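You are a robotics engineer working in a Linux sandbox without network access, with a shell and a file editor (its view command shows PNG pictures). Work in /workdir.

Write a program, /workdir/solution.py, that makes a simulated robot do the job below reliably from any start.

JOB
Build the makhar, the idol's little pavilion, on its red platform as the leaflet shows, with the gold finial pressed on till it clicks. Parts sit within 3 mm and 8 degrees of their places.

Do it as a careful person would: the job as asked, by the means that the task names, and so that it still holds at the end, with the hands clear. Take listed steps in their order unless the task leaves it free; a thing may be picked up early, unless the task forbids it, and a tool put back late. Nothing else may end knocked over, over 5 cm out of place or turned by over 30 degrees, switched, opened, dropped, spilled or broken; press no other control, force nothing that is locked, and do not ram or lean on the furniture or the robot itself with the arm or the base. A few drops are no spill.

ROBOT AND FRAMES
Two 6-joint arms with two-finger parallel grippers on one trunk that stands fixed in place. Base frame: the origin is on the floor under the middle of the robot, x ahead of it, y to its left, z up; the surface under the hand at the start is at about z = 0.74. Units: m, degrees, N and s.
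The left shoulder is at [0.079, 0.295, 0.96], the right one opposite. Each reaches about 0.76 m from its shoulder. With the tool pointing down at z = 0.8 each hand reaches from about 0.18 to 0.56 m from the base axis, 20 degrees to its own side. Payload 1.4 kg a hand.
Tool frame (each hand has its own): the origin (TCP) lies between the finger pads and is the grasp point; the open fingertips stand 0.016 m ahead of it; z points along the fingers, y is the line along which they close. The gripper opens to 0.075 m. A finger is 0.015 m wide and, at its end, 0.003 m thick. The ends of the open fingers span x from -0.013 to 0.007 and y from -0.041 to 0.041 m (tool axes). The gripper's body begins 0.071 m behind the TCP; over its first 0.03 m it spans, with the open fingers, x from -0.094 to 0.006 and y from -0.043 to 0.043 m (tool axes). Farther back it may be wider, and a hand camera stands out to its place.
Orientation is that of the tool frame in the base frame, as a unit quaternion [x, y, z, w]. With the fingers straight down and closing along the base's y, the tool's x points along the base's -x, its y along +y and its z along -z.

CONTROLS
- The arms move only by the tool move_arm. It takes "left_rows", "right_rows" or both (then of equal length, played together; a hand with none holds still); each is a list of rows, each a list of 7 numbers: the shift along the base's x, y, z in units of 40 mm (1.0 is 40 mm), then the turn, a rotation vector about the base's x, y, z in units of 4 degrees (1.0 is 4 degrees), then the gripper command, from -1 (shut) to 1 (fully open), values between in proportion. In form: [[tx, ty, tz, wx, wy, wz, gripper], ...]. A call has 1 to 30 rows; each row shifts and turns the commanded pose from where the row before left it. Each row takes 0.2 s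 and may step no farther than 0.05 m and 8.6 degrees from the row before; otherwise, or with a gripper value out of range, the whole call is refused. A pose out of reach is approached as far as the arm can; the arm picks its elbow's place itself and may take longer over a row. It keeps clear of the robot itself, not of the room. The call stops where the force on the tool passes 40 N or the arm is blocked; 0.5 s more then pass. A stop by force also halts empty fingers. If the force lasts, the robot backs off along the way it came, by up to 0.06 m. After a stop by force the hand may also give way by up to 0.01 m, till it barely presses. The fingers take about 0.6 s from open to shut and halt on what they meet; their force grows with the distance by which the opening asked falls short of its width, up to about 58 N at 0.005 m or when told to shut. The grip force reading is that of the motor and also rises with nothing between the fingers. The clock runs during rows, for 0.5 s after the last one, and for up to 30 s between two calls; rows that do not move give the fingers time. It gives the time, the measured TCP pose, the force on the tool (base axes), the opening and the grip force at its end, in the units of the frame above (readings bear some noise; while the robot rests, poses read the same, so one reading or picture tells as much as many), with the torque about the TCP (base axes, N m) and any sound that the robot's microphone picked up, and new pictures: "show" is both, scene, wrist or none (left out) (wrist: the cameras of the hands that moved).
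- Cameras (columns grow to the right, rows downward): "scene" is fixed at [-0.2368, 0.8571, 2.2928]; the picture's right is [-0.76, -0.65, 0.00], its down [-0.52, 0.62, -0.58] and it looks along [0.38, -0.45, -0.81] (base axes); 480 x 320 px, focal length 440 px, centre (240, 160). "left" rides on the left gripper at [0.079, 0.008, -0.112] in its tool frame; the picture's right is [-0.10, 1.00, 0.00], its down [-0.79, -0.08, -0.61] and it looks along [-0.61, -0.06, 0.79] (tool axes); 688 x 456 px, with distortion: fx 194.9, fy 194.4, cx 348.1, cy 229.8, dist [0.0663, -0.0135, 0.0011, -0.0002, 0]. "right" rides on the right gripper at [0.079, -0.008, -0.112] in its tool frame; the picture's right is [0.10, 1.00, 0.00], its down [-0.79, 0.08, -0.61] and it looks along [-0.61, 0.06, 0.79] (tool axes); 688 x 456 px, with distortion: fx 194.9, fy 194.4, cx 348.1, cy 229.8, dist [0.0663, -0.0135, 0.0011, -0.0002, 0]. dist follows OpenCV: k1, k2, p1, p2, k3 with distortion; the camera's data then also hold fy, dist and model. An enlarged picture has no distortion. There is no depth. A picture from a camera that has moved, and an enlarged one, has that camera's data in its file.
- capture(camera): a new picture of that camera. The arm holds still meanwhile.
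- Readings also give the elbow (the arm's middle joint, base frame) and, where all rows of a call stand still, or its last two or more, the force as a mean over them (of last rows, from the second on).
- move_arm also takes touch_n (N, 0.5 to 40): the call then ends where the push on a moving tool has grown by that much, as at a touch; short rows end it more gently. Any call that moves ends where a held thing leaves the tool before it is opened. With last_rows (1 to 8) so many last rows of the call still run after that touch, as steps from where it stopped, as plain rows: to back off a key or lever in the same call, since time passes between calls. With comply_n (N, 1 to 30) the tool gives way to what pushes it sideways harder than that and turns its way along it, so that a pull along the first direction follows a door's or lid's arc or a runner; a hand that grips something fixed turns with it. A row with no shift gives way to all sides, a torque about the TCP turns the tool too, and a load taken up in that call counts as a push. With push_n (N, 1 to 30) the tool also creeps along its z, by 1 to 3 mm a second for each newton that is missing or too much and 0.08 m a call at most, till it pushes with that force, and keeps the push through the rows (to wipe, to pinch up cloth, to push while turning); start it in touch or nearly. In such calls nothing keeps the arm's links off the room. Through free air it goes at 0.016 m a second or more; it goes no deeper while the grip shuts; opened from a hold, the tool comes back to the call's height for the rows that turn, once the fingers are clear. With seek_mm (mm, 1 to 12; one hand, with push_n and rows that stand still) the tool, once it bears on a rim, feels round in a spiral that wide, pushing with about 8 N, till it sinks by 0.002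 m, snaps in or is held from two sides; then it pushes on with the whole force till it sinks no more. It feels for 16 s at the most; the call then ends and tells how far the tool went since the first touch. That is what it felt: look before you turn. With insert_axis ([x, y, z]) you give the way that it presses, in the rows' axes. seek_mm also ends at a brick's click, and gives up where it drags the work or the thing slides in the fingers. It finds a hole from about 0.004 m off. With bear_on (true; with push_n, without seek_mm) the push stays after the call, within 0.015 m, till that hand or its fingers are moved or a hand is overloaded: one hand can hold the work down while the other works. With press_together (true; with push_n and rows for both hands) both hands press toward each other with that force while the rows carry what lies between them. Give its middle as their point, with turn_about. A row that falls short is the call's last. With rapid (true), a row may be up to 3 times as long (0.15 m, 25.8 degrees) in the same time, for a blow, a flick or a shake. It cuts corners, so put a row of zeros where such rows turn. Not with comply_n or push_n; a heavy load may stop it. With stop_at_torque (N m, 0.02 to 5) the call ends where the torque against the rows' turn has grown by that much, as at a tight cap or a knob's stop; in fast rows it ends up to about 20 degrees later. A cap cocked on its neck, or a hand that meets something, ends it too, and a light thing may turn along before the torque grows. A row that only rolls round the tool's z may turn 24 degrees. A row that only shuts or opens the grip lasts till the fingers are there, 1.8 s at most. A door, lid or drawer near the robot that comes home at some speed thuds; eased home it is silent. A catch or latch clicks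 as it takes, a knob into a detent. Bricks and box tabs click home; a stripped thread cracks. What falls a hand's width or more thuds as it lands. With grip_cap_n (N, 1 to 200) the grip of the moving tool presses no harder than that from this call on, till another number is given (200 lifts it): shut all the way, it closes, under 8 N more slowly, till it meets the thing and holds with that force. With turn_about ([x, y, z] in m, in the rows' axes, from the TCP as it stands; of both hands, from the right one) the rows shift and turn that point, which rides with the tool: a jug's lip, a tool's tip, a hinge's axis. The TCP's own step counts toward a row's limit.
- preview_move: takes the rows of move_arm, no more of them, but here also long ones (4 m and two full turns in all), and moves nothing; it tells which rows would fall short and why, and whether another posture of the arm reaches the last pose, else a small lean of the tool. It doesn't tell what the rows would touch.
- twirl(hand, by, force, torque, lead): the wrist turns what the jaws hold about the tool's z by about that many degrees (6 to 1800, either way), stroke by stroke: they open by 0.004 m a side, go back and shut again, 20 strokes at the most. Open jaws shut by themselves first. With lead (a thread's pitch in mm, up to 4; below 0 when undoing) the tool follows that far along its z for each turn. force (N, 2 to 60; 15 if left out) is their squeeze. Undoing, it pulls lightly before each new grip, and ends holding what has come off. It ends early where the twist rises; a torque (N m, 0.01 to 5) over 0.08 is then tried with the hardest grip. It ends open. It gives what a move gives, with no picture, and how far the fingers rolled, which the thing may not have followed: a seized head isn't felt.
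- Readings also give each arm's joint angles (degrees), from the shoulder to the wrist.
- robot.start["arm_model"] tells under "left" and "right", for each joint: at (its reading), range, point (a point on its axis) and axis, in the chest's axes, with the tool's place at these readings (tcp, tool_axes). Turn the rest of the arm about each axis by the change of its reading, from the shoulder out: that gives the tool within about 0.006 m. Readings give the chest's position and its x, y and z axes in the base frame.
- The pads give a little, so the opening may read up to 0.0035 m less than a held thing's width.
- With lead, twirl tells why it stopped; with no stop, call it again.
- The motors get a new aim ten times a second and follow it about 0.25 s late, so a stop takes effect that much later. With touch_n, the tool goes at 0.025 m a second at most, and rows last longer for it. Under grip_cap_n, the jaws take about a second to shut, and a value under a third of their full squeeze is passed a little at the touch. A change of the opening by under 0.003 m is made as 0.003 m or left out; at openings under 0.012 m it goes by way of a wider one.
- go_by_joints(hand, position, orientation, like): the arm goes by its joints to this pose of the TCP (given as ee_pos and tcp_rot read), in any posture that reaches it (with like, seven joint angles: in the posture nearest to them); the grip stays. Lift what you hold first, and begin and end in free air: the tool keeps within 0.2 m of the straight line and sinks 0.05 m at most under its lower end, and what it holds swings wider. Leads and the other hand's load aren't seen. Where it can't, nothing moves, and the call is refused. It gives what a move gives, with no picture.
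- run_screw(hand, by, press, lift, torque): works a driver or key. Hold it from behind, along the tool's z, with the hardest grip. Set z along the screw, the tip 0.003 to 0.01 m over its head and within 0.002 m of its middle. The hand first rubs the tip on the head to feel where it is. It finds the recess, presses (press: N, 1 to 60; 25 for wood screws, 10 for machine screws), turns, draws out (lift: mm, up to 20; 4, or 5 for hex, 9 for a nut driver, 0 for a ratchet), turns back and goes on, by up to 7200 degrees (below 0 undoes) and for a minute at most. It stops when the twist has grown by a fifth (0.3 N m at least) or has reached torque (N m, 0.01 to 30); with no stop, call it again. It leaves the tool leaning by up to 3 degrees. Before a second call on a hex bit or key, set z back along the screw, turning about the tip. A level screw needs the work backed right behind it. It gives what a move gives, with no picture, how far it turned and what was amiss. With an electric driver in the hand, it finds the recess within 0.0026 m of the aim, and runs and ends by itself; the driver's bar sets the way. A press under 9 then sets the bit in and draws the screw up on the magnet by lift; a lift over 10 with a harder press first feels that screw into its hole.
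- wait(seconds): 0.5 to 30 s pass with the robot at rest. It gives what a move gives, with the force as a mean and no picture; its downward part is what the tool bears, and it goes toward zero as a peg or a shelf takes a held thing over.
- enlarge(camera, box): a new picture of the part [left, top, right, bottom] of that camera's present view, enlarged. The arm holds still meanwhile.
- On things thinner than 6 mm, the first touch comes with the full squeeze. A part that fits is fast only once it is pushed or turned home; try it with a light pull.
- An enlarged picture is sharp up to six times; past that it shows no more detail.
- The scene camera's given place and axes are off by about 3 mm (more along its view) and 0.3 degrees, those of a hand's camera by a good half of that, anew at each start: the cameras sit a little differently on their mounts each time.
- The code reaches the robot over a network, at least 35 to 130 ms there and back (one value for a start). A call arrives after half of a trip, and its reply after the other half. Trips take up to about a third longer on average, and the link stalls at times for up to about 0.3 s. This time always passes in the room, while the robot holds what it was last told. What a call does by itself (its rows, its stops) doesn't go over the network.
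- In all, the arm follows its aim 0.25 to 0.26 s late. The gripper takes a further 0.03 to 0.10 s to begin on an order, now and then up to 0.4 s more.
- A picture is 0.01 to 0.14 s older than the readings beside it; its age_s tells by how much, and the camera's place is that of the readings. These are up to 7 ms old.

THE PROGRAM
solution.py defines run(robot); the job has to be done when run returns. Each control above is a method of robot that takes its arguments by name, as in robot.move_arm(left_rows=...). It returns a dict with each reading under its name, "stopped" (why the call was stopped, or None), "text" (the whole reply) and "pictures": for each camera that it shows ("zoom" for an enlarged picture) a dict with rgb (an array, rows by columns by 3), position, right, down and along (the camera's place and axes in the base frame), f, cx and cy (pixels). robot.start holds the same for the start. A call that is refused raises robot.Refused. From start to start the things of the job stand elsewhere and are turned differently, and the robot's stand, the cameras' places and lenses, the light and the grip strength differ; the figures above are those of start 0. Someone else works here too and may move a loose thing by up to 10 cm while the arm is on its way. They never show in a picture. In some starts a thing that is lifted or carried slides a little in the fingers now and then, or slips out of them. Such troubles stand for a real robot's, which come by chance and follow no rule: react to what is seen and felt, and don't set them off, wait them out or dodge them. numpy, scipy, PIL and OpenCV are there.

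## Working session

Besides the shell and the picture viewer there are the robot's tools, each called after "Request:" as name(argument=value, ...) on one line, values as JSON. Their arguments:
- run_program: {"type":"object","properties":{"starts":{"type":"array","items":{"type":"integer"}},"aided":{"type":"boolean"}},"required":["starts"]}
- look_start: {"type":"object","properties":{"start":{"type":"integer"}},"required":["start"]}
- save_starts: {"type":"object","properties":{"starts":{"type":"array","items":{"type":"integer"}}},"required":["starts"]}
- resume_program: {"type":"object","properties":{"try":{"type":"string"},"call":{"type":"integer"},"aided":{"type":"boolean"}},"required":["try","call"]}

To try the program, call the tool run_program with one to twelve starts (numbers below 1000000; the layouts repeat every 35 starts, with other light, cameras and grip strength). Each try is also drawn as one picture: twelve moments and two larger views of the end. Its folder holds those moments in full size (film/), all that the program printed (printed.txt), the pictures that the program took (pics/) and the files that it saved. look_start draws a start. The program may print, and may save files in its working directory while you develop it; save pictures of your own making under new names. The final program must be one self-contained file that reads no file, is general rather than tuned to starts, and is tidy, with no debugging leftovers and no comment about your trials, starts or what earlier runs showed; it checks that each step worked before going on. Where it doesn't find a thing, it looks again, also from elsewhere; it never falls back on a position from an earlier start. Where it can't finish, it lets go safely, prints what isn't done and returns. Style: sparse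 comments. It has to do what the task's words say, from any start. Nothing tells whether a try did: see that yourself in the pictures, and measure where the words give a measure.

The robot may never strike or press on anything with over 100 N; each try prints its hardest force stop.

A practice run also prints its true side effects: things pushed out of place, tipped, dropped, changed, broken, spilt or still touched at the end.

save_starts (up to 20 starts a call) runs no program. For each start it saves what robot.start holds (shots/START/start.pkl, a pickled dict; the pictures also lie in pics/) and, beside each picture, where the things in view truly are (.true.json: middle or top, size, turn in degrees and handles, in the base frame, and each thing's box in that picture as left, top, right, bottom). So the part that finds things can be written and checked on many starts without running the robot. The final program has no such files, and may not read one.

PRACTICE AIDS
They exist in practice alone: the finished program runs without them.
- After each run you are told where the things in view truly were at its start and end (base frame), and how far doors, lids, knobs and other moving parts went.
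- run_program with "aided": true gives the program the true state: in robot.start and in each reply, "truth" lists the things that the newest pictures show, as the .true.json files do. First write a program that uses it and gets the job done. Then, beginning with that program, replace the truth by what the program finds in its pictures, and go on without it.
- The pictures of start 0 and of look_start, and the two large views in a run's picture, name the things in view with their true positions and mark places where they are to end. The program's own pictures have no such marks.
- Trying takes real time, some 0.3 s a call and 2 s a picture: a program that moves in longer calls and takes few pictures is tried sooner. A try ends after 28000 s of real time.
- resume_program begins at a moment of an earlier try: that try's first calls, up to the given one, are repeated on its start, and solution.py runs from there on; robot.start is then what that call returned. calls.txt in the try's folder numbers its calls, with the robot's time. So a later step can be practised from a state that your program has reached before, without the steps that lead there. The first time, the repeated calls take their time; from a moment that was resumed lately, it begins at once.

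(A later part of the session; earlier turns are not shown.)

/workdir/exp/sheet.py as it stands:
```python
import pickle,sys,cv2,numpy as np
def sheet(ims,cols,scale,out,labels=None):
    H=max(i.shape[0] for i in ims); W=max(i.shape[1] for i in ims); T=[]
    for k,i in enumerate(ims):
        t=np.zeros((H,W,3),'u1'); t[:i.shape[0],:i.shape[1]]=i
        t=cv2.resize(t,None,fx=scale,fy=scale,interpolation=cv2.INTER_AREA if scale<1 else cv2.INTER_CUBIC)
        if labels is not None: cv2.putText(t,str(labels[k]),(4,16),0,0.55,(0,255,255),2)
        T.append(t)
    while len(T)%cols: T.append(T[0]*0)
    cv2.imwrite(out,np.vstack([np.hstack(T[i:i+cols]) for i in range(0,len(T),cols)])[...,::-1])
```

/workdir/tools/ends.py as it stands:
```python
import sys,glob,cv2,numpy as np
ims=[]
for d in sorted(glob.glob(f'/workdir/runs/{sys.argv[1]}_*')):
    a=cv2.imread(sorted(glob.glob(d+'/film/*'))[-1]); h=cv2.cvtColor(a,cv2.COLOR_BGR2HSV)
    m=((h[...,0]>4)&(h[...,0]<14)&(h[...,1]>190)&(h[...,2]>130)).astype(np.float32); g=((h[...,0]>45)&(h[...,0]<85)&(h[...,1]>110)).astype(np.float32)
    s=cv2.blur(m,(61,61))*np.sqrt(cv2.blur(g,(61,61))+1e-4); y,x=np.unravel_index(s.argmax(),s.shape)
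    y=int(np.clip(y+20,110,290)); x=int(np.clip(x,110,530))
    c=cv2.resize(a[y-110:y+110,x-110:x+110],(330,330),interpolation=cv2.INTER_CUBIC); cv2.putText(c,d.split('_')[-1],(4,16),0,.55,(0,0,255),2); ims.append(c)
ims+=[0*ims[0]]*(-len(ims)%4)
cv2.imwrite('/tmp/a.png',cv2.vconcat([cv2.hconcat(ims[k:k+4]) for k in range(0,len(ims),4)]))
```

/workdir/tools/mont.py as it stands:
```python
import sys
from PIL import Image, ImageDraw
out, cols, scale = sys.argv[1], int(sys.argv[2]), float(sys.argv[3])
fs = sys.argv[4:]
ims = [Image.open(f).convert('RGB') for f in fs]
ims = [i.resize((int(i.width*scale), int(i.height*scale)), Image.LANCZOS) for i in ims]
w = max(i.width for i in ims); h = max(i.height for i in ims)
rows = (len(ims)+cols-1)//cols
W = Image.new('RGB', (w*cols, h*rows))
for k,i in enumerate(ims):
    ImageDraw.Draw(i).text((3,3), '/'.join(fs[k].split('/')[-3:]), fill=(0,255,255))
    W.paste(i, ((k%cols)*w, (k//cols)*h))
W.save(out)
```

```bash
cd /workdir; cat src/reach.py; cat exp/devrun.py exp/sol_res.py exp/sol_dev.py
```

```text
from world import *
from scipy.spatial import cKDTree

TIP, OPEN, FAR = 0.016, 0.075, 0.04


def finger_balls():
    z, back, front, thick = np.array([(-64, -92, 7, 22.5), (-52, -92, 7, 22.5), (-38, -58, 7, 17), (-11, -29, 6, 7.3), (16, -6.3, 6, 2.7)]).T
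    balls = []
    for at in (14.3, 10.5, 6, 1, -5, -12, -20, -30, -42, -55):
        r = max(np.interp(at, z, thick) / 2, 1.7)
        a, b = np.interp(at, z, back) + r, np.interp(at, z, front) - r
        balls += [(x, r, at, r) for x in np.linspace(a, b, 2 + int((b - a) / max(5.5, 1.5 * r)))]
    return np.array(balls)


FINGER = finger_balls()
HOUSING = ([(x, y, -84, 25) for x in (-78, -55, -33, -10) for y in (-28, 0, 28)] + [(-44, 0, z, 36) for z in (-122, -147, -172)]
           + [(x, 0, -122, 13) for x in (5, 25, 45, 62)]
           + [(x, y, z, 11) for x, z in ((88, -112), (77, -121), (97, -123), (86, -132)) for y in (-15, 0, 15)])
TOOL = np.vstack([FINGER, FINGER * [1, -1, 1, 1], HOUSING]) * MM
JAW = np.r_[np.ones(len(FINGER)), -np.ones(len(FINGER)), np.zeros(len(HOUSING))]
TIPS = np.flatnonzero(TOOL[:, 2] > -0.015)
RIM = ConvexHull(TOOL[:, :3]).vertices


def tool_balls(width):
    balls = np.broadcast_to(TOOL, np.shape(width) + TOOL.shape).copy()
    balls[..., 1] += np.multiply.outer(width, JAW) / 2
    return balls


def carry(balls, T):
    centres = balls[..., :3] @ np.swapaxes(T[..., :3, :3], -1, -2) + T[..., None, :3, 3]
    return np.concatenate([centres, np.broadcast_to(balls[..., 3:], centres.shape[:-1] + (1,))], -1)


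def arm_balls(base, q, on_tool):
    """Balls (centre, radius) that cover an arm and what its tool carries, for rows of joint angles."""
    elbow, wrist, hub, p, R = frames(base, q)
    motor = unit(np.cross(hub - wrist, np.stack([-np.sin(q[..., 0]), np.cos(q[..., 0]), 0 * q[..., 0]], -1)))
    links = [(hub + 0.035 * motor, 0.038), (hub + 0.072 * motor, 0.042), ((hub + wrist) / 2 + 0.05 * motor, 0.04), (wrist, 0.048)]
    links += [(wrist + t * (elbow - wrist), 0.045) for t in (0.2, 0.4, 0.6, 0.8, 1)] + [(0.75 * elbow + 0.25 * base, 0.05)]
    links = np.stack([np.concatenate([c, np.full_like(c[..., :1], r)], -1) for c, r in links], -2)
    return np.concatenate([carry(on_tool, pose(p, R)), links], -2)


@lru_cache(None)
def part_balls(shape):
    points = np.vstack([shape.ridges[:, :3]] + [r * spokes(8) + z * UP for r, z in shape.flanks[:, :2]])
    if shape.name in ("roof", "platform", "back panel"):
        inner = np.stack(grid(*[np.linspace(a + MM, b - MM, 2 + int((b - a) / 0.012)) for a, b in zip(shape.solids[0].lo, shape.solids[0].hi)]), 1)
        points = np.vstack([points, inner[gaps(np.pad(inner, ((0, 0), (0, 1))), [(shape, np.eye(4))], floor=-1) < 0]])
    keep = np.unique(points // max(0.005, shape.radius / 10), axis=0, return_index=True)[1]
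    return np.pad(points[keep], ((0, 0), (0, 1)))


def gaps(balls, things, others=None, floor=TABLE):
    """How far each ball is from the table, from things (shape, pose) and from other balls, up to FAR."""
    centres, radii = balls[..., :3].reshape(-1, 3), balls[..., 3].ravel()
    gap = np.minimum(centres[:, 2] - floor - radii, FAR)
    lo, hi = centres.min(0) - 2.3 * FAR, centres.max(0) + 2.3 * FAR

    def outside(points, bounds):
        d = np.maximum(np.maximum(bounds.lo - points, points - bounds.hi), 0)
        return np.sqrt(np.einsum("ij,ij->i", d, d))

    for shape, T in things:
        middle = apply(T, shape.centre)
        if (middle + shape.radius < lo).any() or (middle - shape.radius > hi).any():
            continue
        local = (centres - T[:3, 3]) @ T[:3, :3]
        near = np.flatnonzero(outside(local, shape) - radii < gap)
        for solid in shape.solids if len(near) else ():
            bound = outside(local[near], solid)
            close = bound - radii[near] < gap[near]
            k = near[close]
            depth = (local[k] @ solid.planes[:, :3].T + solid.planes[:, 3]).max(1)
            gap[k] = np.minimum(gap[k], np.where(bound[close] > 0, np.maximum(depth, bound[close]), depth) - radii[k])
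    if others is not None:
        others = others[((others[:, :3] > lo - 0.05) & (others[:, :3] < hi + 0.05)).all(1)]
        sizes = np.digitize(others[:, 3], [0.005, 0.015, 0.03])
        for alike in (others[sizes == size] for size in set(sizes)):
            distance, k = cKDTree(alike[:, :3]).query(centres)
            gap = np.minimum(gap, distance - alike[k, 3] - radii)
    return gap.reshape(balls.shape[:-1])


def strain(q):
    """A cost that grows towards the joints' ends and the stretched elbow."""
    room = np.nan_to_num(deg(np.minimum(q - LOW, HIGH - q)), nan=-9) - [0, 0, 9, 0, 6, 0]
    cost = (ramp(room, np.array([20, 20, 40, 15, 30, 15]), 2) ** 2 * [1, 1, 2.5, 1, 1.5, 1]).sum(-1) + 3 * ramp(room[..., 2], 16, 2) ** 2
    return np.where(room.min(-1) > 2, cost + 0.1 * np.nan_to_num(q[..., 4] ** 2 + 0.3 * q[..., 5] ** 2), np.inf)


def line(axis, values, z=0):
    return [v * axis + z * UP for v in values]


# closing line, width, contact points, how far the tips reach past them, extra cost
GRIPS = {
    "platform": [(axis, 10, [(*PEG_AT, DECK + 6.5)], [3, 4.5], 0) for axis in (X, Y, -X, -Y)],
    "seat": [(Y, 52, line(UP, (9, 12)), [6, 9], 0)] + [(axis, 18, [(17, 0, 9)], [6], 1) for axis in (UP, -UP)],
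    "railing": [(Y, 6, [(0, 0, 42), (-18, 0, 36), (18, 0, 36)], [9], 0), (X, 64, [(0, y, 34) for y in (-1, 1)], [2.5, 6], 0)],
    "back panel": [(Y, 6, [(0, 0, 104), (0, 0, 88), (-30, 0, 92), (30, 0, 92), (-38, 0, 62), (38, 0, 62)], [10], 0)],
    "pillar": [(Y, 17, line(UP, (45, 63, 80, 96, 112)), [7, 12], 0), (Y, 17, line(UP, [26]), [7], 2), (Y, 7, line(UP, [178]), [10], 1)],
    "beam": [(Y, 22, line(X, (-36, -18, 0, 18, 36), 6), [4, 9], 0)] + [(axis, 12, line(X, (-25, 0, 25), 6), [8], 1) for axis in (UP, -UP)],
    "arch": [(Y, 22, line(X, (-50, -25, 0, 25, 50), 6), [4, 9], 0)]
    + [(axis, 12, [(x, y, 6) for x, y in ((-35, 9.5), (0, 9.5), (35, 9.5), (-82, 5), (82, 5))], [5.5], 1) for axis in (UP, -UP)],
    "roof": [(axis, width, line(UP, z), [depth], cost)
             for axis in spokes(24)[:12] for width, z, depth, cost in ((50, [18], 7, 0), (8, [48, 66], 10, 1))],
    "corner dome": [(Y, 24, line(UP, (8, 10.5, 13)), [5.5, 9], 0), (Y, 23, line(UP, [20]), [5.5], 2.5), (Y, 21, line(UP, [25]), [5], 4.5)],
    "orange dome": [(Y, 58, line(UP, (7, 10)), [5, 8], 0)],
    "green dome": [(Y, 38, line(UP, (6.5, 9)), [4.5, 7.5], 0)],
    "finial": [(Y, 22, line(UP, (9, 11.5, 14)), [5.5, 9], 0)],
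}


def symmetries(shape):
    n = 24 if shape.round else {"seat": 4, "platform": 1}.get(shape.name, 2)
    return turn(UP, np.arange(n) * 360 / n)


class Grasps:
    """Tool poses in a part's frame, with the spot and the width held and a cost."""

    def __init__(self, tools, contacts, widths, costs):
        self.tools, self.contacts, self.widths, self.costs = map(np.array, (tools, contacts, widths, costs))


@lru_cache(None)
def grasps_of(shape):
    found = []
    for axis, width, contacts, depths, extra in GRIPS[shape.name]:
        first = X if axis[2] else UP
        around = turn(axis, np.arange(0, 360, 7.5 if extra < 4 else 5)) @ pose(R=np.stack([np.cross(axis, first), axis, first], 1))
        for contact, depth in [(np.array(c) * MM, d * MM) for c in contacts for d in depths]:
            tools = pose(contact) @ around @ pose([0.003 * ramp(depth, 0.004, 0.009), 0, depth - TIP])
            clear = gaps(carry(tool_balls(width * MM + 0.002), tools), [(shape, np.eye(4))], floor=-1)
            cost = 12 * norm(contact - shape.centre) + 0.6 * ramp(depth, 0.009, 0.003) + ramp(clear[:, JAW == 0].min(1), 0.012, 0) ** 2
            found += [(T, contact, width * MM, c + extra) for T, c, d in zip(tools, cost, clear.min(1)) if d > 0]
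    return Grasps(*zip(*found))


@lru_cache(None)
def touches_of(shape):
    """Poses in which the shut fingertips just touch the top of a panel's +y face. A slanting touch costs more."""
    def gap(tools):
        return gaps(carry(tool_balls(0.0), tools), [(shape, np.eye(4))], floor=-1)

    x, yaw, lean, roll = grid((-0.016, 0, 0.016), range(0, 360, 20), range(0, 61, 12), range(-90, 91, 45))
    tips = np.stack([x, 0 * x + 0.05, shape.hi[2] - 0.011 - 8 * x ** 2], 1)
    tools = tool_pose(tips, rad(yaw), rad(lean)) @ turn(UP, roll) @ pose(-TIP * UP)
    for _ in range(7):
        tools = shifted(tools, -gap(tools).min(1)[:, None] * Y)
    tools = tools[(abs(gap(tools).min(1)) < MM / 2) & np.isin(gap(tools).argmin(1), TIPS)]
    costs = abs(gap(shifted(tools, 0.005 * UP)).min(1)) / 0.002 + 20 * abs(tools[:, 0, 3])
    return Grasps(tools, tools[:, :3, 3], 0 * costs, costs)


class Site:
    """A pose at which a part is taken or left, and what that costs with each hand, grasp and symmetry."""

    def __init__(self, kind, T, rise, cost=0.0, skew=0.0, gape=0.013):
        self.kind, self.T, self.rise, self.extra, self.skew, self.gape = kind, T, rise, cost, skew, gape
        self.hands, self.others, self.giver = HANDS, None, None

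    def for_hand(self, name):
        site = Site(self.kind, self.T, self.rise)
        site.hands = [name]
        return site

    def tools(self, g, s):
        lean = pose([0, 0, 0.008]) @ turn(X, self.skew) @ pose([0, 0, -0.008])
        return self.turned[s] @ (self.grasps.tools @ lean)[g]

    def opening(self, g):
        return np.minimum(self.grasps.widths[g] + self.gape, OPEN)

    def stages(self, tools):
        """The tool at the part, lifted with it, and drawn back from it."""
        return tools, shifted(tools, self.rise * UP), shifted(tools, -FAR * tools[..., :3, 2])

    def rate(self, shape, grasps, hands, ease):
        """Costs by reach and by earlier failures. They can only grow in `check`, whose margins shrink by `ease`."""
        self.grasps, self.roots, self.ease = grasps, [hand.root for hand in hands], ease
        self.turned = self.T @ symmetries(shape)
        g, s = grid(np.arange(len(grasps.costs)), np.arange(len(self.turned)))
        tools = self.tools(g, s)
        keep = (tools[:, 2, :3] @ TOOL[RIM, :3].T + tools[:, 2, 3:] - TOOL[RIM, 3]).min(1) > TABLE
        self.cost = np.full((2, len(grasps.costs), len(self.turned)), np.inf, np.float32)
        self.checked = np.zeros(self.cost.shape, bool)
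        for h in map(HANDS.index, self.hands):
            k, cost = np.flatnonzero(keep), np.zeros(len(g))
            for stage, weight in zip(self.stages(tools), (0.6, 0.25, 0.15)):
                cost[k] += weight * strain(joints(self.roots[h], stage[k]))
                k = k[cost[k] < np.inf]
            for T in hands[h].shunned:
                cost[k] += 2 * ramp(norm((tools[k] - T) * [1, 1, 1, 12], axis=(1, 2)), 0.9, 0.2)
            self.cost[h, g[k], s[k]] = cost[k]
        return self

    def check(self, h, g, s, things):
        at, lifted, back = self.stages(self.tools(g, s))
        q = joints(self.roots[h], np.stack([at, (at + back) / 2, back, at, (at + lifted) / 2, lifted]))
        widths = np.repeat([self.opening(g), self.grasps.widths[g] - MM], 3, 0)
        gap = gaps(arm_balls(self.roots[h], np.nan_to_num(q), tool_balls(widths)), things, self.others).min(0)
        tips, rest = gap[:, TIPS].min(1), np.delete(gap, TIPS, 1).min(1)
        cost = 2.2 * ramp(tips, 0.0035, -0.002) + 1.5 * ramp(rest, 0.012, 0.001) ** 2 + 3 * ramp(rest, 0.001, -0.001)
        self.cost[h, g, s] += np.where((tips > 0.0004 - self.ease) & (rest > 0.001 - self.ease), cost, np.inf)
        self.checked[h, g, s] = True

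    def settle(self, h, g, value, things):
        """True once the best option for this hand and grasp is checked; else checks the most promising ones."""
        if self.checked[h, g, self.cost[h, g].argmin()]:
            return True
        total = np.where(self.checked[h], np.inf, self.cost[h] + value[:, None])
        total[g, self.cost[h, g].argmin()] = -1
        k = np.argsort(total, None)[:24]
        self.check(h, *np.unravel_index(k[total.ravel()[k] < np.inf], total.shape), things)
        return False


class Move:
    def __init__(self, site, h, g):
        s = site.cost[h, g].argmin()
        self.site, self.hand, self.tool, self.T = site, HANDS[h], site.tools(g, s), site.turned[s]
        self.width, self.opening = site.grasps.widths[g], site.opening(g)
        self.contact, self.axis = site.grasps.contacts[g], site.grasps.tools[g, :3, 1]


def cheapest_chain(layers, things, limit=np.inf):
    """The cheapest way through one site of each layer: its cost and a (take, leave) pair of moves per leg."""
    costs = layers[0][0].grasps.costs if all(layers) else None
    best = [np.array([site.cost.min(2) for site in layer]) for layer in layers]
    for _ in range(400 * all(layers)):
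        reached, held = np.array([site.extra for site in layers[0]]), []
        for k in range(1, len(layers)):
            taken = reached[:, None, None] + best[k - 1] + costs
            left = taken.min(0) + best[k]
            held.append((taken, left))
            reached = left.min((1, 2)) + [site.extra for site in layers[k]]
        if not reached.min() < limit:
            break
        j, legs, sure = reached.argmin(), [], True
        for k in range(len(layers) - 1, 0, -1):
            taken, left = held[k - 1]
            h, g = np.unravel_index(left[j].argmin(), left[j].shape)
            i = taken[:, h, g].argmin()
            for level, index, value in ((k, j, taken[:, h].min(0)), (k - 1, i, best[k][:, h].min(0) + costs)):
                site = layers[level][index]
                sure &= site.settle(h, g, value, things)
                stale, best[level][index] = best[level][index, h, g], site.cost.min(2)
                sure &= stale == best[level][index, h, g]
            legs.insert(0, (Move(layers[k - 1][i], h, g), Move(layers[k][j], h, g)))
            j = i
        if sure:
            return reached.min(), legs
    return np.inf, []


class Route:
    """Finds a way in joint space for one arm with what it carries."""

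    LEVERS = np.array([0.5, 0.5, 0.4, 0.28, 0.24, 0.14])

    def __init__(self, base, on_tool, things, others):
        self.base, self.on_tool, self.things, self.others, self.care = base, on_tool, things, others, 1.0

    def gaps(self, q):
        balls = arm_balls(self.base, q, self.on_tool)
        return gaps(balls, self.things, self.others), balls[..., :3]

    def length(self, a, b):
        return norm((a - b) * self.LEVERS, axis=-1)

    def free(self, q):
        gap, centres = self.gaps(q)
        need = 0.022
        for end_gap, end in zip(*self.ends):
            need = np.minimum(need, np.minimum(0.8 * end_gap, end_gap - MM) + 0.12 * np.maximum(norm(centres - end, axis=-1) - 0.01, 0))
        return (gap >= np.minimum(need, np.maximum(self.care * need, 0.004))).all(-1)

    def joined(self, a, b):
        q = np.linspace(a, b, 3 + int(self.length(a, b) / 0.014))[1:]
        return self.free(q[::5]).all() and self.free(q).all()

    def find(self, start, goal, random, rounds=120):
        self.ends = self.gaps(np.array([start, goal]))
        if self.joined(start, goal):
            return [start, goal]
        trees = [[[start]], [[goal]]]
        for attempt in range(rounds):
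            mine, other = trees[attempt % 2], trees[1 - attempt % 2]
            path = mine[random.integers(len(mine))]
            T = forward(self.base, path[-1])
            inward = unit((self.base - T[:3, 3]) * [1, 1, 0])
            q = joints(self.base, shifted(T, random.uniform(0, 0.12) * UP + random.uniform(0, 0.1) * inward - random.uniform(0, 0.05) * T[:3, 2]))
            if attempt > 5 and random.random() < 0.6 or strain(q) == np.inf:
                q = path[-1] + random.random(6) * (other[0][0] - path[-1]) * random.random() + random.normal(0, 0.05, 6) / self.LEVERS
            if strain(q) == np.inf or not self.free(q[None]).all() or not self.joined(path[-1], q):
                continue
            mine.append(path + [q])
            for rest in sorted(other, key=lambda p: self.length(p[-1], q))[:3]:
                if self.joined(q, rest[-1]):
                    return self.shorten((mine[-1] + rest[::-1])[::-1 if attempt % 2 else 1])
        return None

    def shorten(self, path):
        k = 1
        while k < len(path) - 1:
            if self.joined(path[k - 1], path[k + 1]):
                del path[k]
            else:
                k += 1
        return path
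"""development wrapper: logs, overlays, checkpoints"""
import sys,os,pickle,time,traceback,shutil
os.environ['OPENBLAS_NUM_THREADS']='1'
def main(robot,resume=None,stop=None,hook=None,drops=None):
    shutil.copytree('/workdir/src','src',ignore=shutil.ignore_patterns('__pycache__'))
    sys.path[:0]=[os.path.abspath('src'),'/workdir/exp']
    import job,draw
    from job import note,keep
    note.file=open('out.txt','w'); os.mkdir('k'); keep.folder='k'; t=time.time()
    class Stop(BaseException): pass
    def checkpoint(B,name,*more):
        n=note.calls+keep.shots; r=B.arms.robot; recent=B.eyes.recent
        B.arms.robot=B.eyes.robot=None; B.eyes.recent=[]
        pickle.dump((B,note.calls,keep.shots,more),open(f'cp{n}.pkl','wb'))
        B.arms.robot=B.eyes.robot=r; B.eyes.recent=recent
        note('CHECKPOINT',name,'real %d cpu %d sim %d'%(time.time()-t,time.process_time(),B.arms.reply['time_s']))
        if name==stop or os.path.exists('/workdir/STOP') or os.path.exists('STOP'): raise Stop
    job.Builder.checkpoint=checkpoint; more=()
    ev=open('events.pkl','wb'); depth=[0]
    def enc(W,v):
        if isinstance(v,job.Body): return ('body',int(v.slots[0]))
        if isinstance(v,job.Hand): return ('hand',v.name)
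        if isinstance(v,job.Picture): return ('pic',v.number,v.f,v.c)
        if isinstance(v,dict): return ('val',{k:x for k,x in v.items() if k!='pictures'})
        return ('val',v)
    def wrap(name):
        f=getattr(job.World,name)
        def g(W,*a):
            if not depth[0]: pickle.dump((note.calls+keep.shots,name,[enc(W,v) for v in a]),ev); ev.flush()
            depth[0]+=1
            try: return f(W,*a)
            finally: depth[0]-=1
        setattr(job.World,name,g)
    for name in 'take track attach shake clamp rest add forget put measure loosen'.split(): wrap(name)
    if drops:
        drops=dict(drops); play=job.Arms.play
        def play2(A,hand,aims):
            n=hand.load and hand.load.name
            if n in drops and hand.jaw==0:
                drops[n]-=1
                if drops[n]<0:
                    del drops[n]; note('DROPTEST',n); rows=lambda w,k:{hand.name+'_rows':[[0]*6+[2*w/.075-1]]*k}
                    A.call('move_arm',**rows(hand.width+.008,3)); A.take(hand,A.call('move_arm',**rows(0,3)),hand.aim)
            return play(A,hand,aims)
        job.Arms.play=play2
    if resume:
        B,note.calls,keep.shots,more=pickle.load(open(resume,'rb')); B.arms.robot=B.eyes.robot=robot
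        for h in B.hands: h.last_jaw=h.jaw; h.held=h.width
    else: B=job.Builder(robot)
    try: hook(B,job,*more) if hook else B.run() if hasattr(B,'run') else B.build()
    except Stop: pass
    except Exception: note('CRASH',traceback.format_exc()); print(traceback.format_exc()[-80:])
    import resource
    note('END placed',sum(g.part is not None for g in B.goals),'real %d cpu %d sim %d mem %d'%(time.time()-t,time.process_time(),B.arms.reply['time_s'],resource.getrusage(0).ru_maxrss/1024))
    pickle.dump(keep.log,open('keep.pkl','wb'))
import sys,os
sys.path.insert(0,'/workdir/exp')
import devrun
def hook(B,job):
    g=[g for g in B.goals if not g.part][0]
    for k in range(6):
        if not g.part: B.attempt(g.name,B.advance,g,0.4*k)
        if not g.part and 'pillar' in B.eyes.missing(): break
        B.checkpoint('step')
def run(robot):
    devrun.main(robot,resume='/workdir/runs/023_start18/cp743.pkl',hook=hook)
import sys
sys.path.insert(0,'/workdir/exp')
import devrun
def run(robot):
    devrun.main(robot)
```

```bash
cd /workdir; ls runs/028_start79 runs/028_start79/film; cat runs/028_start79/printed.txt; tail -150 runs/028_start79/calls.txt | cut -c1-220 | head -60; python tools/ends.py 028
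```

```text
runs/028_start79:
calls.txt
film
film.png
pics
printed.txt
solution.py

runs/028_start79/film:
00_0s.png
01_48s.png
02_91s.png
03_151s.png
04_219s.png
05_342s.png
06_475s.png
07_693s.png
08_810s.png
09_1005s.png
10_1173s.png
11_1407s.png
Not finished: the finial didn't click. Not in place: []
1290 1248.8 s preview_move
1291 1250.6 s move_arm
1292 1251.5 s move_arm
1293 1252.7 s move_arm
1294 1254.0 s move_arm
1295 1255.5 s move_arm
1296 1255.5 s enlarge
1297 1255.7 s enlarge
1298 1256.0 s preview_move
1299 1260.0 s move_arm
1300 1260.1 s enlarge
1301 1261.5 s move_arm
1302 1261.6 s enlarge
1303 1263.0 s move_arm
1304 1264.0 s move_arm
1305 1265.4 s move_arm
1306 1265.5 s enlarge
1307 1267.1 s move_arm
1308 1268.3 s move_arm
1309 1269.5 s move_arm
1310 1270.5 s move_arm
1311 1271.5 s move_arm
1312 1272.6 s move_arm
1313 1273.6 s move_arm
1314 1275.1 s move_arm
1315 1275.9 s move_arm
1316 1277.1 s move_arm
1317 1278.5 s move_arm
1318 1279.9 s move_arm
1319 1280.3 s preview_move
1320 1283.3 s move_arm
1321 1284.1 s go_by_joints
1322 1284.2 s enlarge
1323 1285.7 s move_arm
1324 1285.8 s enlarge
1325 1287.2 s move_arm
1326 1288.2 s move_arm
1327 1289.4 s move_arm
1328 1289.5 s enlarge
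1329 1290.7 s move_arm
1330 1291.7 s move_arm
1331 1292.8 s move_arm
1332 1293.6 s move_arm
1333 1294.6 s move_arm
1334 1295.5 s move_arm
1335 1296.3 s move_arm
1336 1297.1 s move_arm
1337 1297.9 s move_arm
1338 1298.7 s move_arm
1339 1298.8 s preview_move
1340 1300.6 s move_arm
1341 1300.7 s preview_move
1342 1302.5 s move_arm
1343 1303.3 s move_arm
1344 1304.5 s move_arm
1345 1305.9 s move_arm
1346 1307.3 s move_arm
1347 1307.4 s enlarge
1348 1307.5 s enlarge
1349 1307.9 s preview_move
```

View /tmp/a.png

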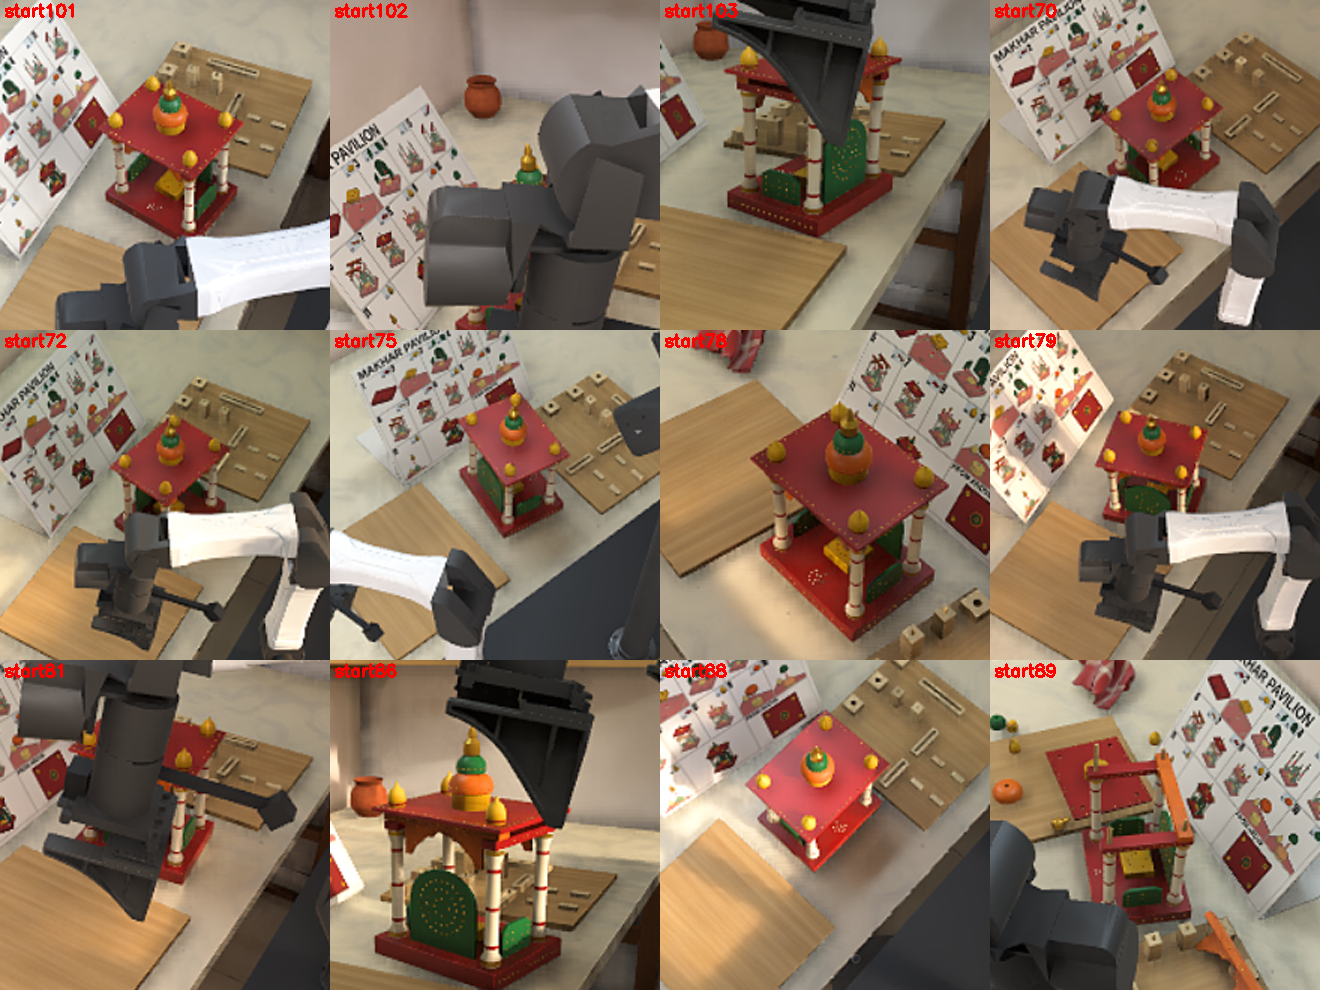

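```bash
cd /workdir; ls runs/028_start79/pics | tail -80 | tr '\n' ' '; cat tools/show2.py; sed -n 1090,1290p runs/028_start79/calls.txt | awk '{printf "%s:%s ", $1, substr($4,1,4)}'
```

```text
890_zoom.json 890_zoom.png 891_zoom.json 891_zoom.png 902_zoom.json 902_zoom.png 903_zoom.json 903_zoom.png 904_zoom.json 904_zoom.png 911_zoom.json 911_zoom.png 913_zoom.json 913_zoom.png 918_zoom.json 918_zoom.png 921_zoom.json 921_zoom.png 931_zoom.json 931_zoom.png 932_zoom.json 932_zoom.png 933_zoom.json 933_zoom.png 934_zoom.json 934_zoom.png 936_zoom.json 936_zoom.png 937_zoom.json 937_zoom.png 938_zoom.json 938_zoom.png 939_zoom.json 939_zoom.png 947_zoom.json 947_zoom.png 948_zoom.json 948_zoom.png 949_zoom.json 949_zoom.png 950_zoom.json 950_zoom.png 953_zoom.json 953_zoom.png 955_zoom.json 955_zoom.png 960_zoom.json 960_zoom.png 962_zoom.json 962_zoom.png 965_zoom.json 965_zoom.png 966_zoom.json 966_zoom.png 967_zoom.json 967_zoom.png 968_zoom.json 968_zoom.png 970_zoom.json 970_zoom.png 971_zoom.json 971_zoom.png 972_zoom.json 972_zoom.png 973_zoom.json 973_zoom.png 983_zoom.json 983_zoom.png 984_zoom.json 984_zoom.png 985_zoom.json 985_zoom.png 989_zoom.json 989_zoom.png 991_zoom.json 991_zoom.png 997_zoom.json 997_zoom.png 998_zoom.json 998_zoom.png """show2.py cols scale crop run:n run:n ..."""
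import sys; sys.path.insert(0,'/workdir/exp')
from sheet import *
cols=int(sys.argv[1]); sc=float(sys.argv[2]); crop=float(sys.argv[3]); ns=sys.argv[4:]; ims=[]; run=None
for a in ns:
    if ':' in a: run,a=a.split(':'); run=run.replace('_','_start')
    ims.append(cv2.resize(cv2.imread(f'/workdir/runs/{run}/k/{a}.jpg')[...,::-1],(688,452)))
ims=[i[int(i.shape[0]*(1-min(1,1.3*crop))/2):int(i.shape[0]*(1+min(1,1.3*crop))/2),int(i.shape[1]*(1-crop)/2):int(i.shape[1]*(1+crop)/2)] for i in ims]
sheet(ims,cols,sc,'/tmp/a.png',ns)
1090:move 1091:prev 1092:move 1093:move 1094:move 1095:move 1096:move 1097:enla 1098:enla 1099:enla 1100:prev 1101:move 1102:prev 1103:move 1104:enla 1105:move 1106:enla 1107:move 1108:move 1109:enla 1110:move 1111:move 1112:move 1113:move 1114:move 1115:move 1116:move 1117:move 1118:move 1119:move 1120:move 1121:move 1122:move 1123:move 1124:move 1125:move 1126:enla 1127:enla 1128:prev 1129:move 1130:enla 1131:move 1132:enla 1133:move 1134:move 1135:move 1136:move 1137:move 1138:enla 1139:move 1140:move 1141:move 1142:move 1143:move 1144:move 1145:move 1146:move 1147:move 1148:move 1149:prev 1150:move 1151:prev 1152:move 1153:move 1154:move 1155:move 1156:move 1157:enla 1158:enla 1159:prev 1160:move 1161:enla 1162:move 1163:enla 1164:move 1165:move 1166:move 1167:move 1168:move 1169:enla 1170:move 1171:move 1172:move 1173:move 1174:move 1175:move 1176:move 1177:move 1178:move 1179:move 1180:prev 1181:move 1182:prev 1183:move 1184:move 1185:move 1186:move 1187:move 1188:enla 1189:enla 1190:prev 1191:move 1192:prev 1193:move 1194:enla 1195:move 1196:enla 1197:move 1198:move 1199:move 1200:move 1201:move 1202:enla 1203:move 1204:move 1205:move 1206:move 1207:move 1208:move 1209:move 1210:move 1211:move 1212:move 1213:move 1214:move 1215:move 1216:move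 1217:move 1218:go_b 1219:enla 1220:move 1221:enla 1222:move 1223:move 1224:move 1225:move 1226:move 1227:enla 1228:move 1229:move 1230:move 1231:move 1232:move 1233:move 1234:move 1235:move 1236:move 1237:move 1238:move 1239:move 1240:move 1241:move 1242:prev 1243:move 1244:go_b 1245:enla 1246:move 1247:enla 1248:move 1249:move 1250:enla 1251:move 1252:move 1253:move 1254:move 1255:move 1256:move 1257:move 1258:move 1259:move 1260:move 1261:move 1262:move 1263:move 1264:move 1265:prev 1266:move 1267:go_b 1268:prev 1269:move 1270:go_b 1271:enla 1272:move 1273:enla 1274:move 1275:move 1276:move 1277:enla 1278:move 1279:move 1280:move 1281:move 1282:move 1283:move 1284:move 1285:move 1286:move 1287:move 1288:prev 1289:move 1290:prev 
```

```bash
cd /workdir; P=runs/028_start79/pics; python tools/mont.py /tmp/a.png 4 0.5 $P/1097_zoom.png $P/1098_zoom.png $P/1099_zoom.png $P/1104_zoom.png $P/1106_zoom.png $P/1109_zoom.png $P/1126_zoom.png $P/1127_zoom.png $P/1132_zoom.png $P/1138_zoom.png $P/1157_zoom.png $P/1158_zoom.png $P/1169_zoom.png $P/1188_zoom.png $P/1189_zoom.png $P/1202_zoom.png
```

```text
Traceback (most recent call last):
  File "/workdir/tools/mont.py", line 5, in <module>
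    ims = [Image.open(f).convert('RGB') for f in fs]
           ~~~~~~~~~~^^^
FileNotFoundError: [Errno 2] No such file or directory: 'runs/028_start79/pics/1099_zoom.png'
```

View /tmp/a.png

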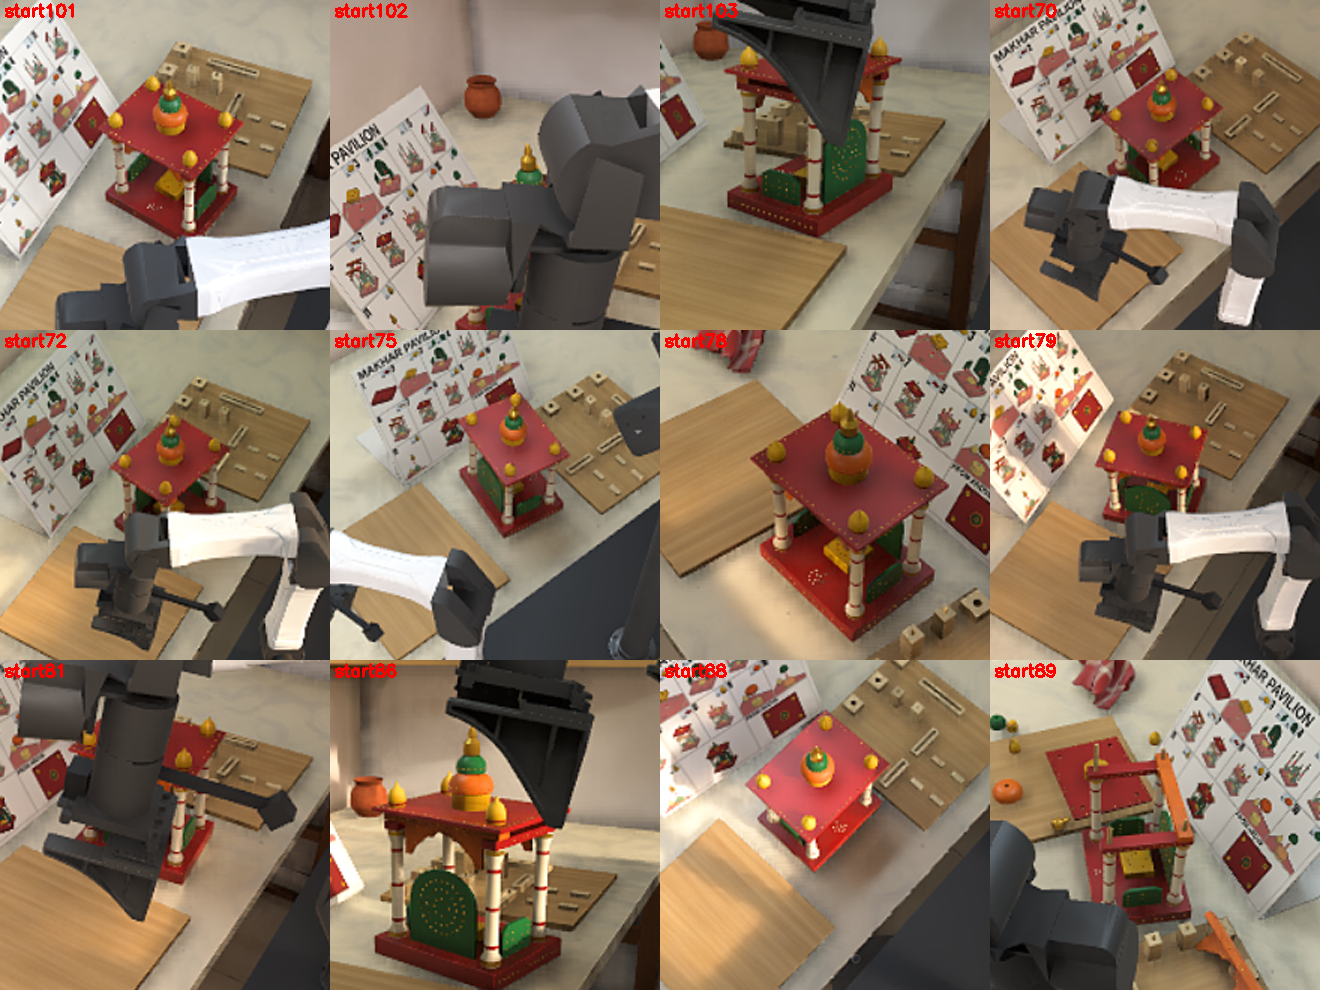

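```bash
cd /workdir; ls runs/028_start79/pics | grep png | sort -n | tail -95 | tr '\n' ' '; echo; ls runs/028_start89/pics | grep png | sort -n | tail -70 | tr '\n' ' '
```

```text
1050_zoom.png 1051_zoom.png 1052_zoom.png 1053_zoom.png 1066_zoom.png 1067_zoom.png 1068_zoom.png 1071_zoom.png 1074_zoom.png 1077_zoom.png 1080_zoom.png 1091_zoom.png 1092_zoom.png 1093_zoom.png 1097_zoom.png 1098_zoom.png 1101_zoom.png 1102_zoom.png 1103_zoom.png 1104_zoom.png 1105_zoom.png 1106_zoom.png 1107_zoom.png 1108_zoom.png 1109_zoom.png 1110_zoom.png 1111_zoom.png 1112_zoom.png 1115_zoom.png 1118_zoom.png 1120_zoom.png 1126_zoom.png 1129_zoom.png 1131_zoom.png 1132_zoom.png 1133_zoom.png 1134_zoom.png 1136_zoom.png 1137_zoom.png 1138_zoom.png 1139_zoom.png 1153_zoom.png 1154_zoom.png 1155_zoom.png 1160_zoom.png 1163_zoom.png 1166_zoom.png 1183_zoom.png 1184_zoom.png 1187_zoom.png 1189_zoom.png 1195_zoom.png 1214_zoom.png 1215_zoom.png 1218_zoom.png 1220_zoom.png 1227_zoom.png 1246_zoom.png 1247_zoom.png 1252_zoom.png 1254_zoom.png 1260_zoom.png 1277_zoom.png 1279_zoom.png 1286_zoom.png 1304_zoom.png 1306_zoom.png 1309_zoom.png 1330_zoom.png 1332_zoom.png 1337_zoom.png 1356_zoom.png 1357_zoom.png 1360_zoom.png 1362_zoom.png 1366_zoom.png 1382_zoom.png 1384_zoom.png 1388_zoom.png 1408_zoom.png 1409_zoom.png 1412_zoom.png 1414_zoom.png 1418_zoom.png 1422_zoom.png 1439_zoom.png 1440_zoom.png 1446_zoom.png 1448_zoom.png 1451_zoom.png 1473_zoom.png 1475_zoom.png 1479_zoom.png 1498_zoom.png 1499_zoom.png 
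518_zoom.png 521_zoom.png 527_zoom.png 528_zoom.png 529_zoom.png 530_zoom.png 531_zoom.png 535_zoom.png 536_zoom.png 537_zoom.png 538_zoom.png 539_zoom.png 556_zoom.png 557_zoom.png 558_zoom.png 561_zoom.png 563_zoom.png 569_zoom.png 574_zoom.png 575_zoom.png 576_zoom.png 577_zoom.png 578_zoom.png 582_zoom.png 583_zoom.png 584_zoom.png 585_zoom.png 586_zoom.png 600_zoom.png 601_zoom.png 604_zoom.png 605_zoom.png 608_zoom.png 610_zoom.png 619_zoom.png 626_zoom.png 627_zoom.png 628_zoom.png 634_zoom.png 635_zoom.png 636_zoom.png 637_zoom.png 655_zoom.png 656_zoom.png 657_zoom.png 662_zoom.png 665_zoom.png 678_zoom.png 680_zoom.png 692_zoom.png 694_zoom.png 707_zoom.png 709_zoom.png 718_zoom.png 720_zoom.png 732_zoom.png 734_zoom.png 747_zoom.png 749_zoom.png 759_zoom.png 761_zoom.png 771_zoom.png 773_zoom.png 784_zoom.png 786_zoom.png 798_zoom.png 800_zoom.png 811_zoom.png 813_zoom.png 822_zoom.png 
```

```bash
cd /workdir; P=runs/028_start79/pics; python tools/mont.py /tmp/a.png 4 0.5 $(for n in 1138 1139 1153 1154 1155 1160 1163 1166 1183 1184 1195 1214 1215 1227 1247 1260 1357 1409 1440 1499; do echo $P/${n}_zoom.png; done); P=runs/028_start89/pics; python tools/mont.py /tmp/b.png 4 0.5 $(for n in 604 605 608 610 657 662 665 678 680 692 694 707 709 734 813 822; do echo $P/${n}_zoom.png; done)
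```

```text
(no output)
```

View /tmp/a.png

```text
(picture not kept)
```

View /tmp/b.png

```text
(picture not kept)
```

```bash
cd /workdir; ls runs/028_start79/pics | grep png | sort -n | tail -135 | head -42 | tr '\n' ' '; P=runs/028_start79/pics; python tools/mont.py /tmp/a.png 5 0.4 $(for n in 1066 1068 1080 1091 1093 1098 1101 1102 1103 1104 1105 1106 1107 1108 1109 1110 1111 1112 1115 1118 1120 1126 1129 1131 1134; do echo $P/${n}_zoom.png; done)
```

```text
948_zoom.png 949_zoom.png 950_zoom.png 953_zoom.png 955_zoom.png 960_zoom.png 962_zoom.png 965_zoom.png 966_zoom.png 967_zoom.png 968_zoom.png 970_zoom.png 971_zoom.png 972_zoom.png 973_zoom.png 983_zoom.png 984_zoom.png 985_zoom.png 989_zoom.png 991_zoom.png 997_zoom.png 998_zoom.png 1001_zoom.png 1002_zoom.png 1003_zoom.png 1004_zoom.png 1007_zoom.png 1008_zoom.png 1009_zoom.png 1010_zoom.png 1021_zoom.png 1022_zoom.png 1023_zoom.png 1026_zoom.png 1028_zoom.png 1037_zoom.png 1038_zoom.png 1044_zoom.png 1045_zoom.png 1046_zoom.png 1050_zoom.png 1051_zoom.png 
```

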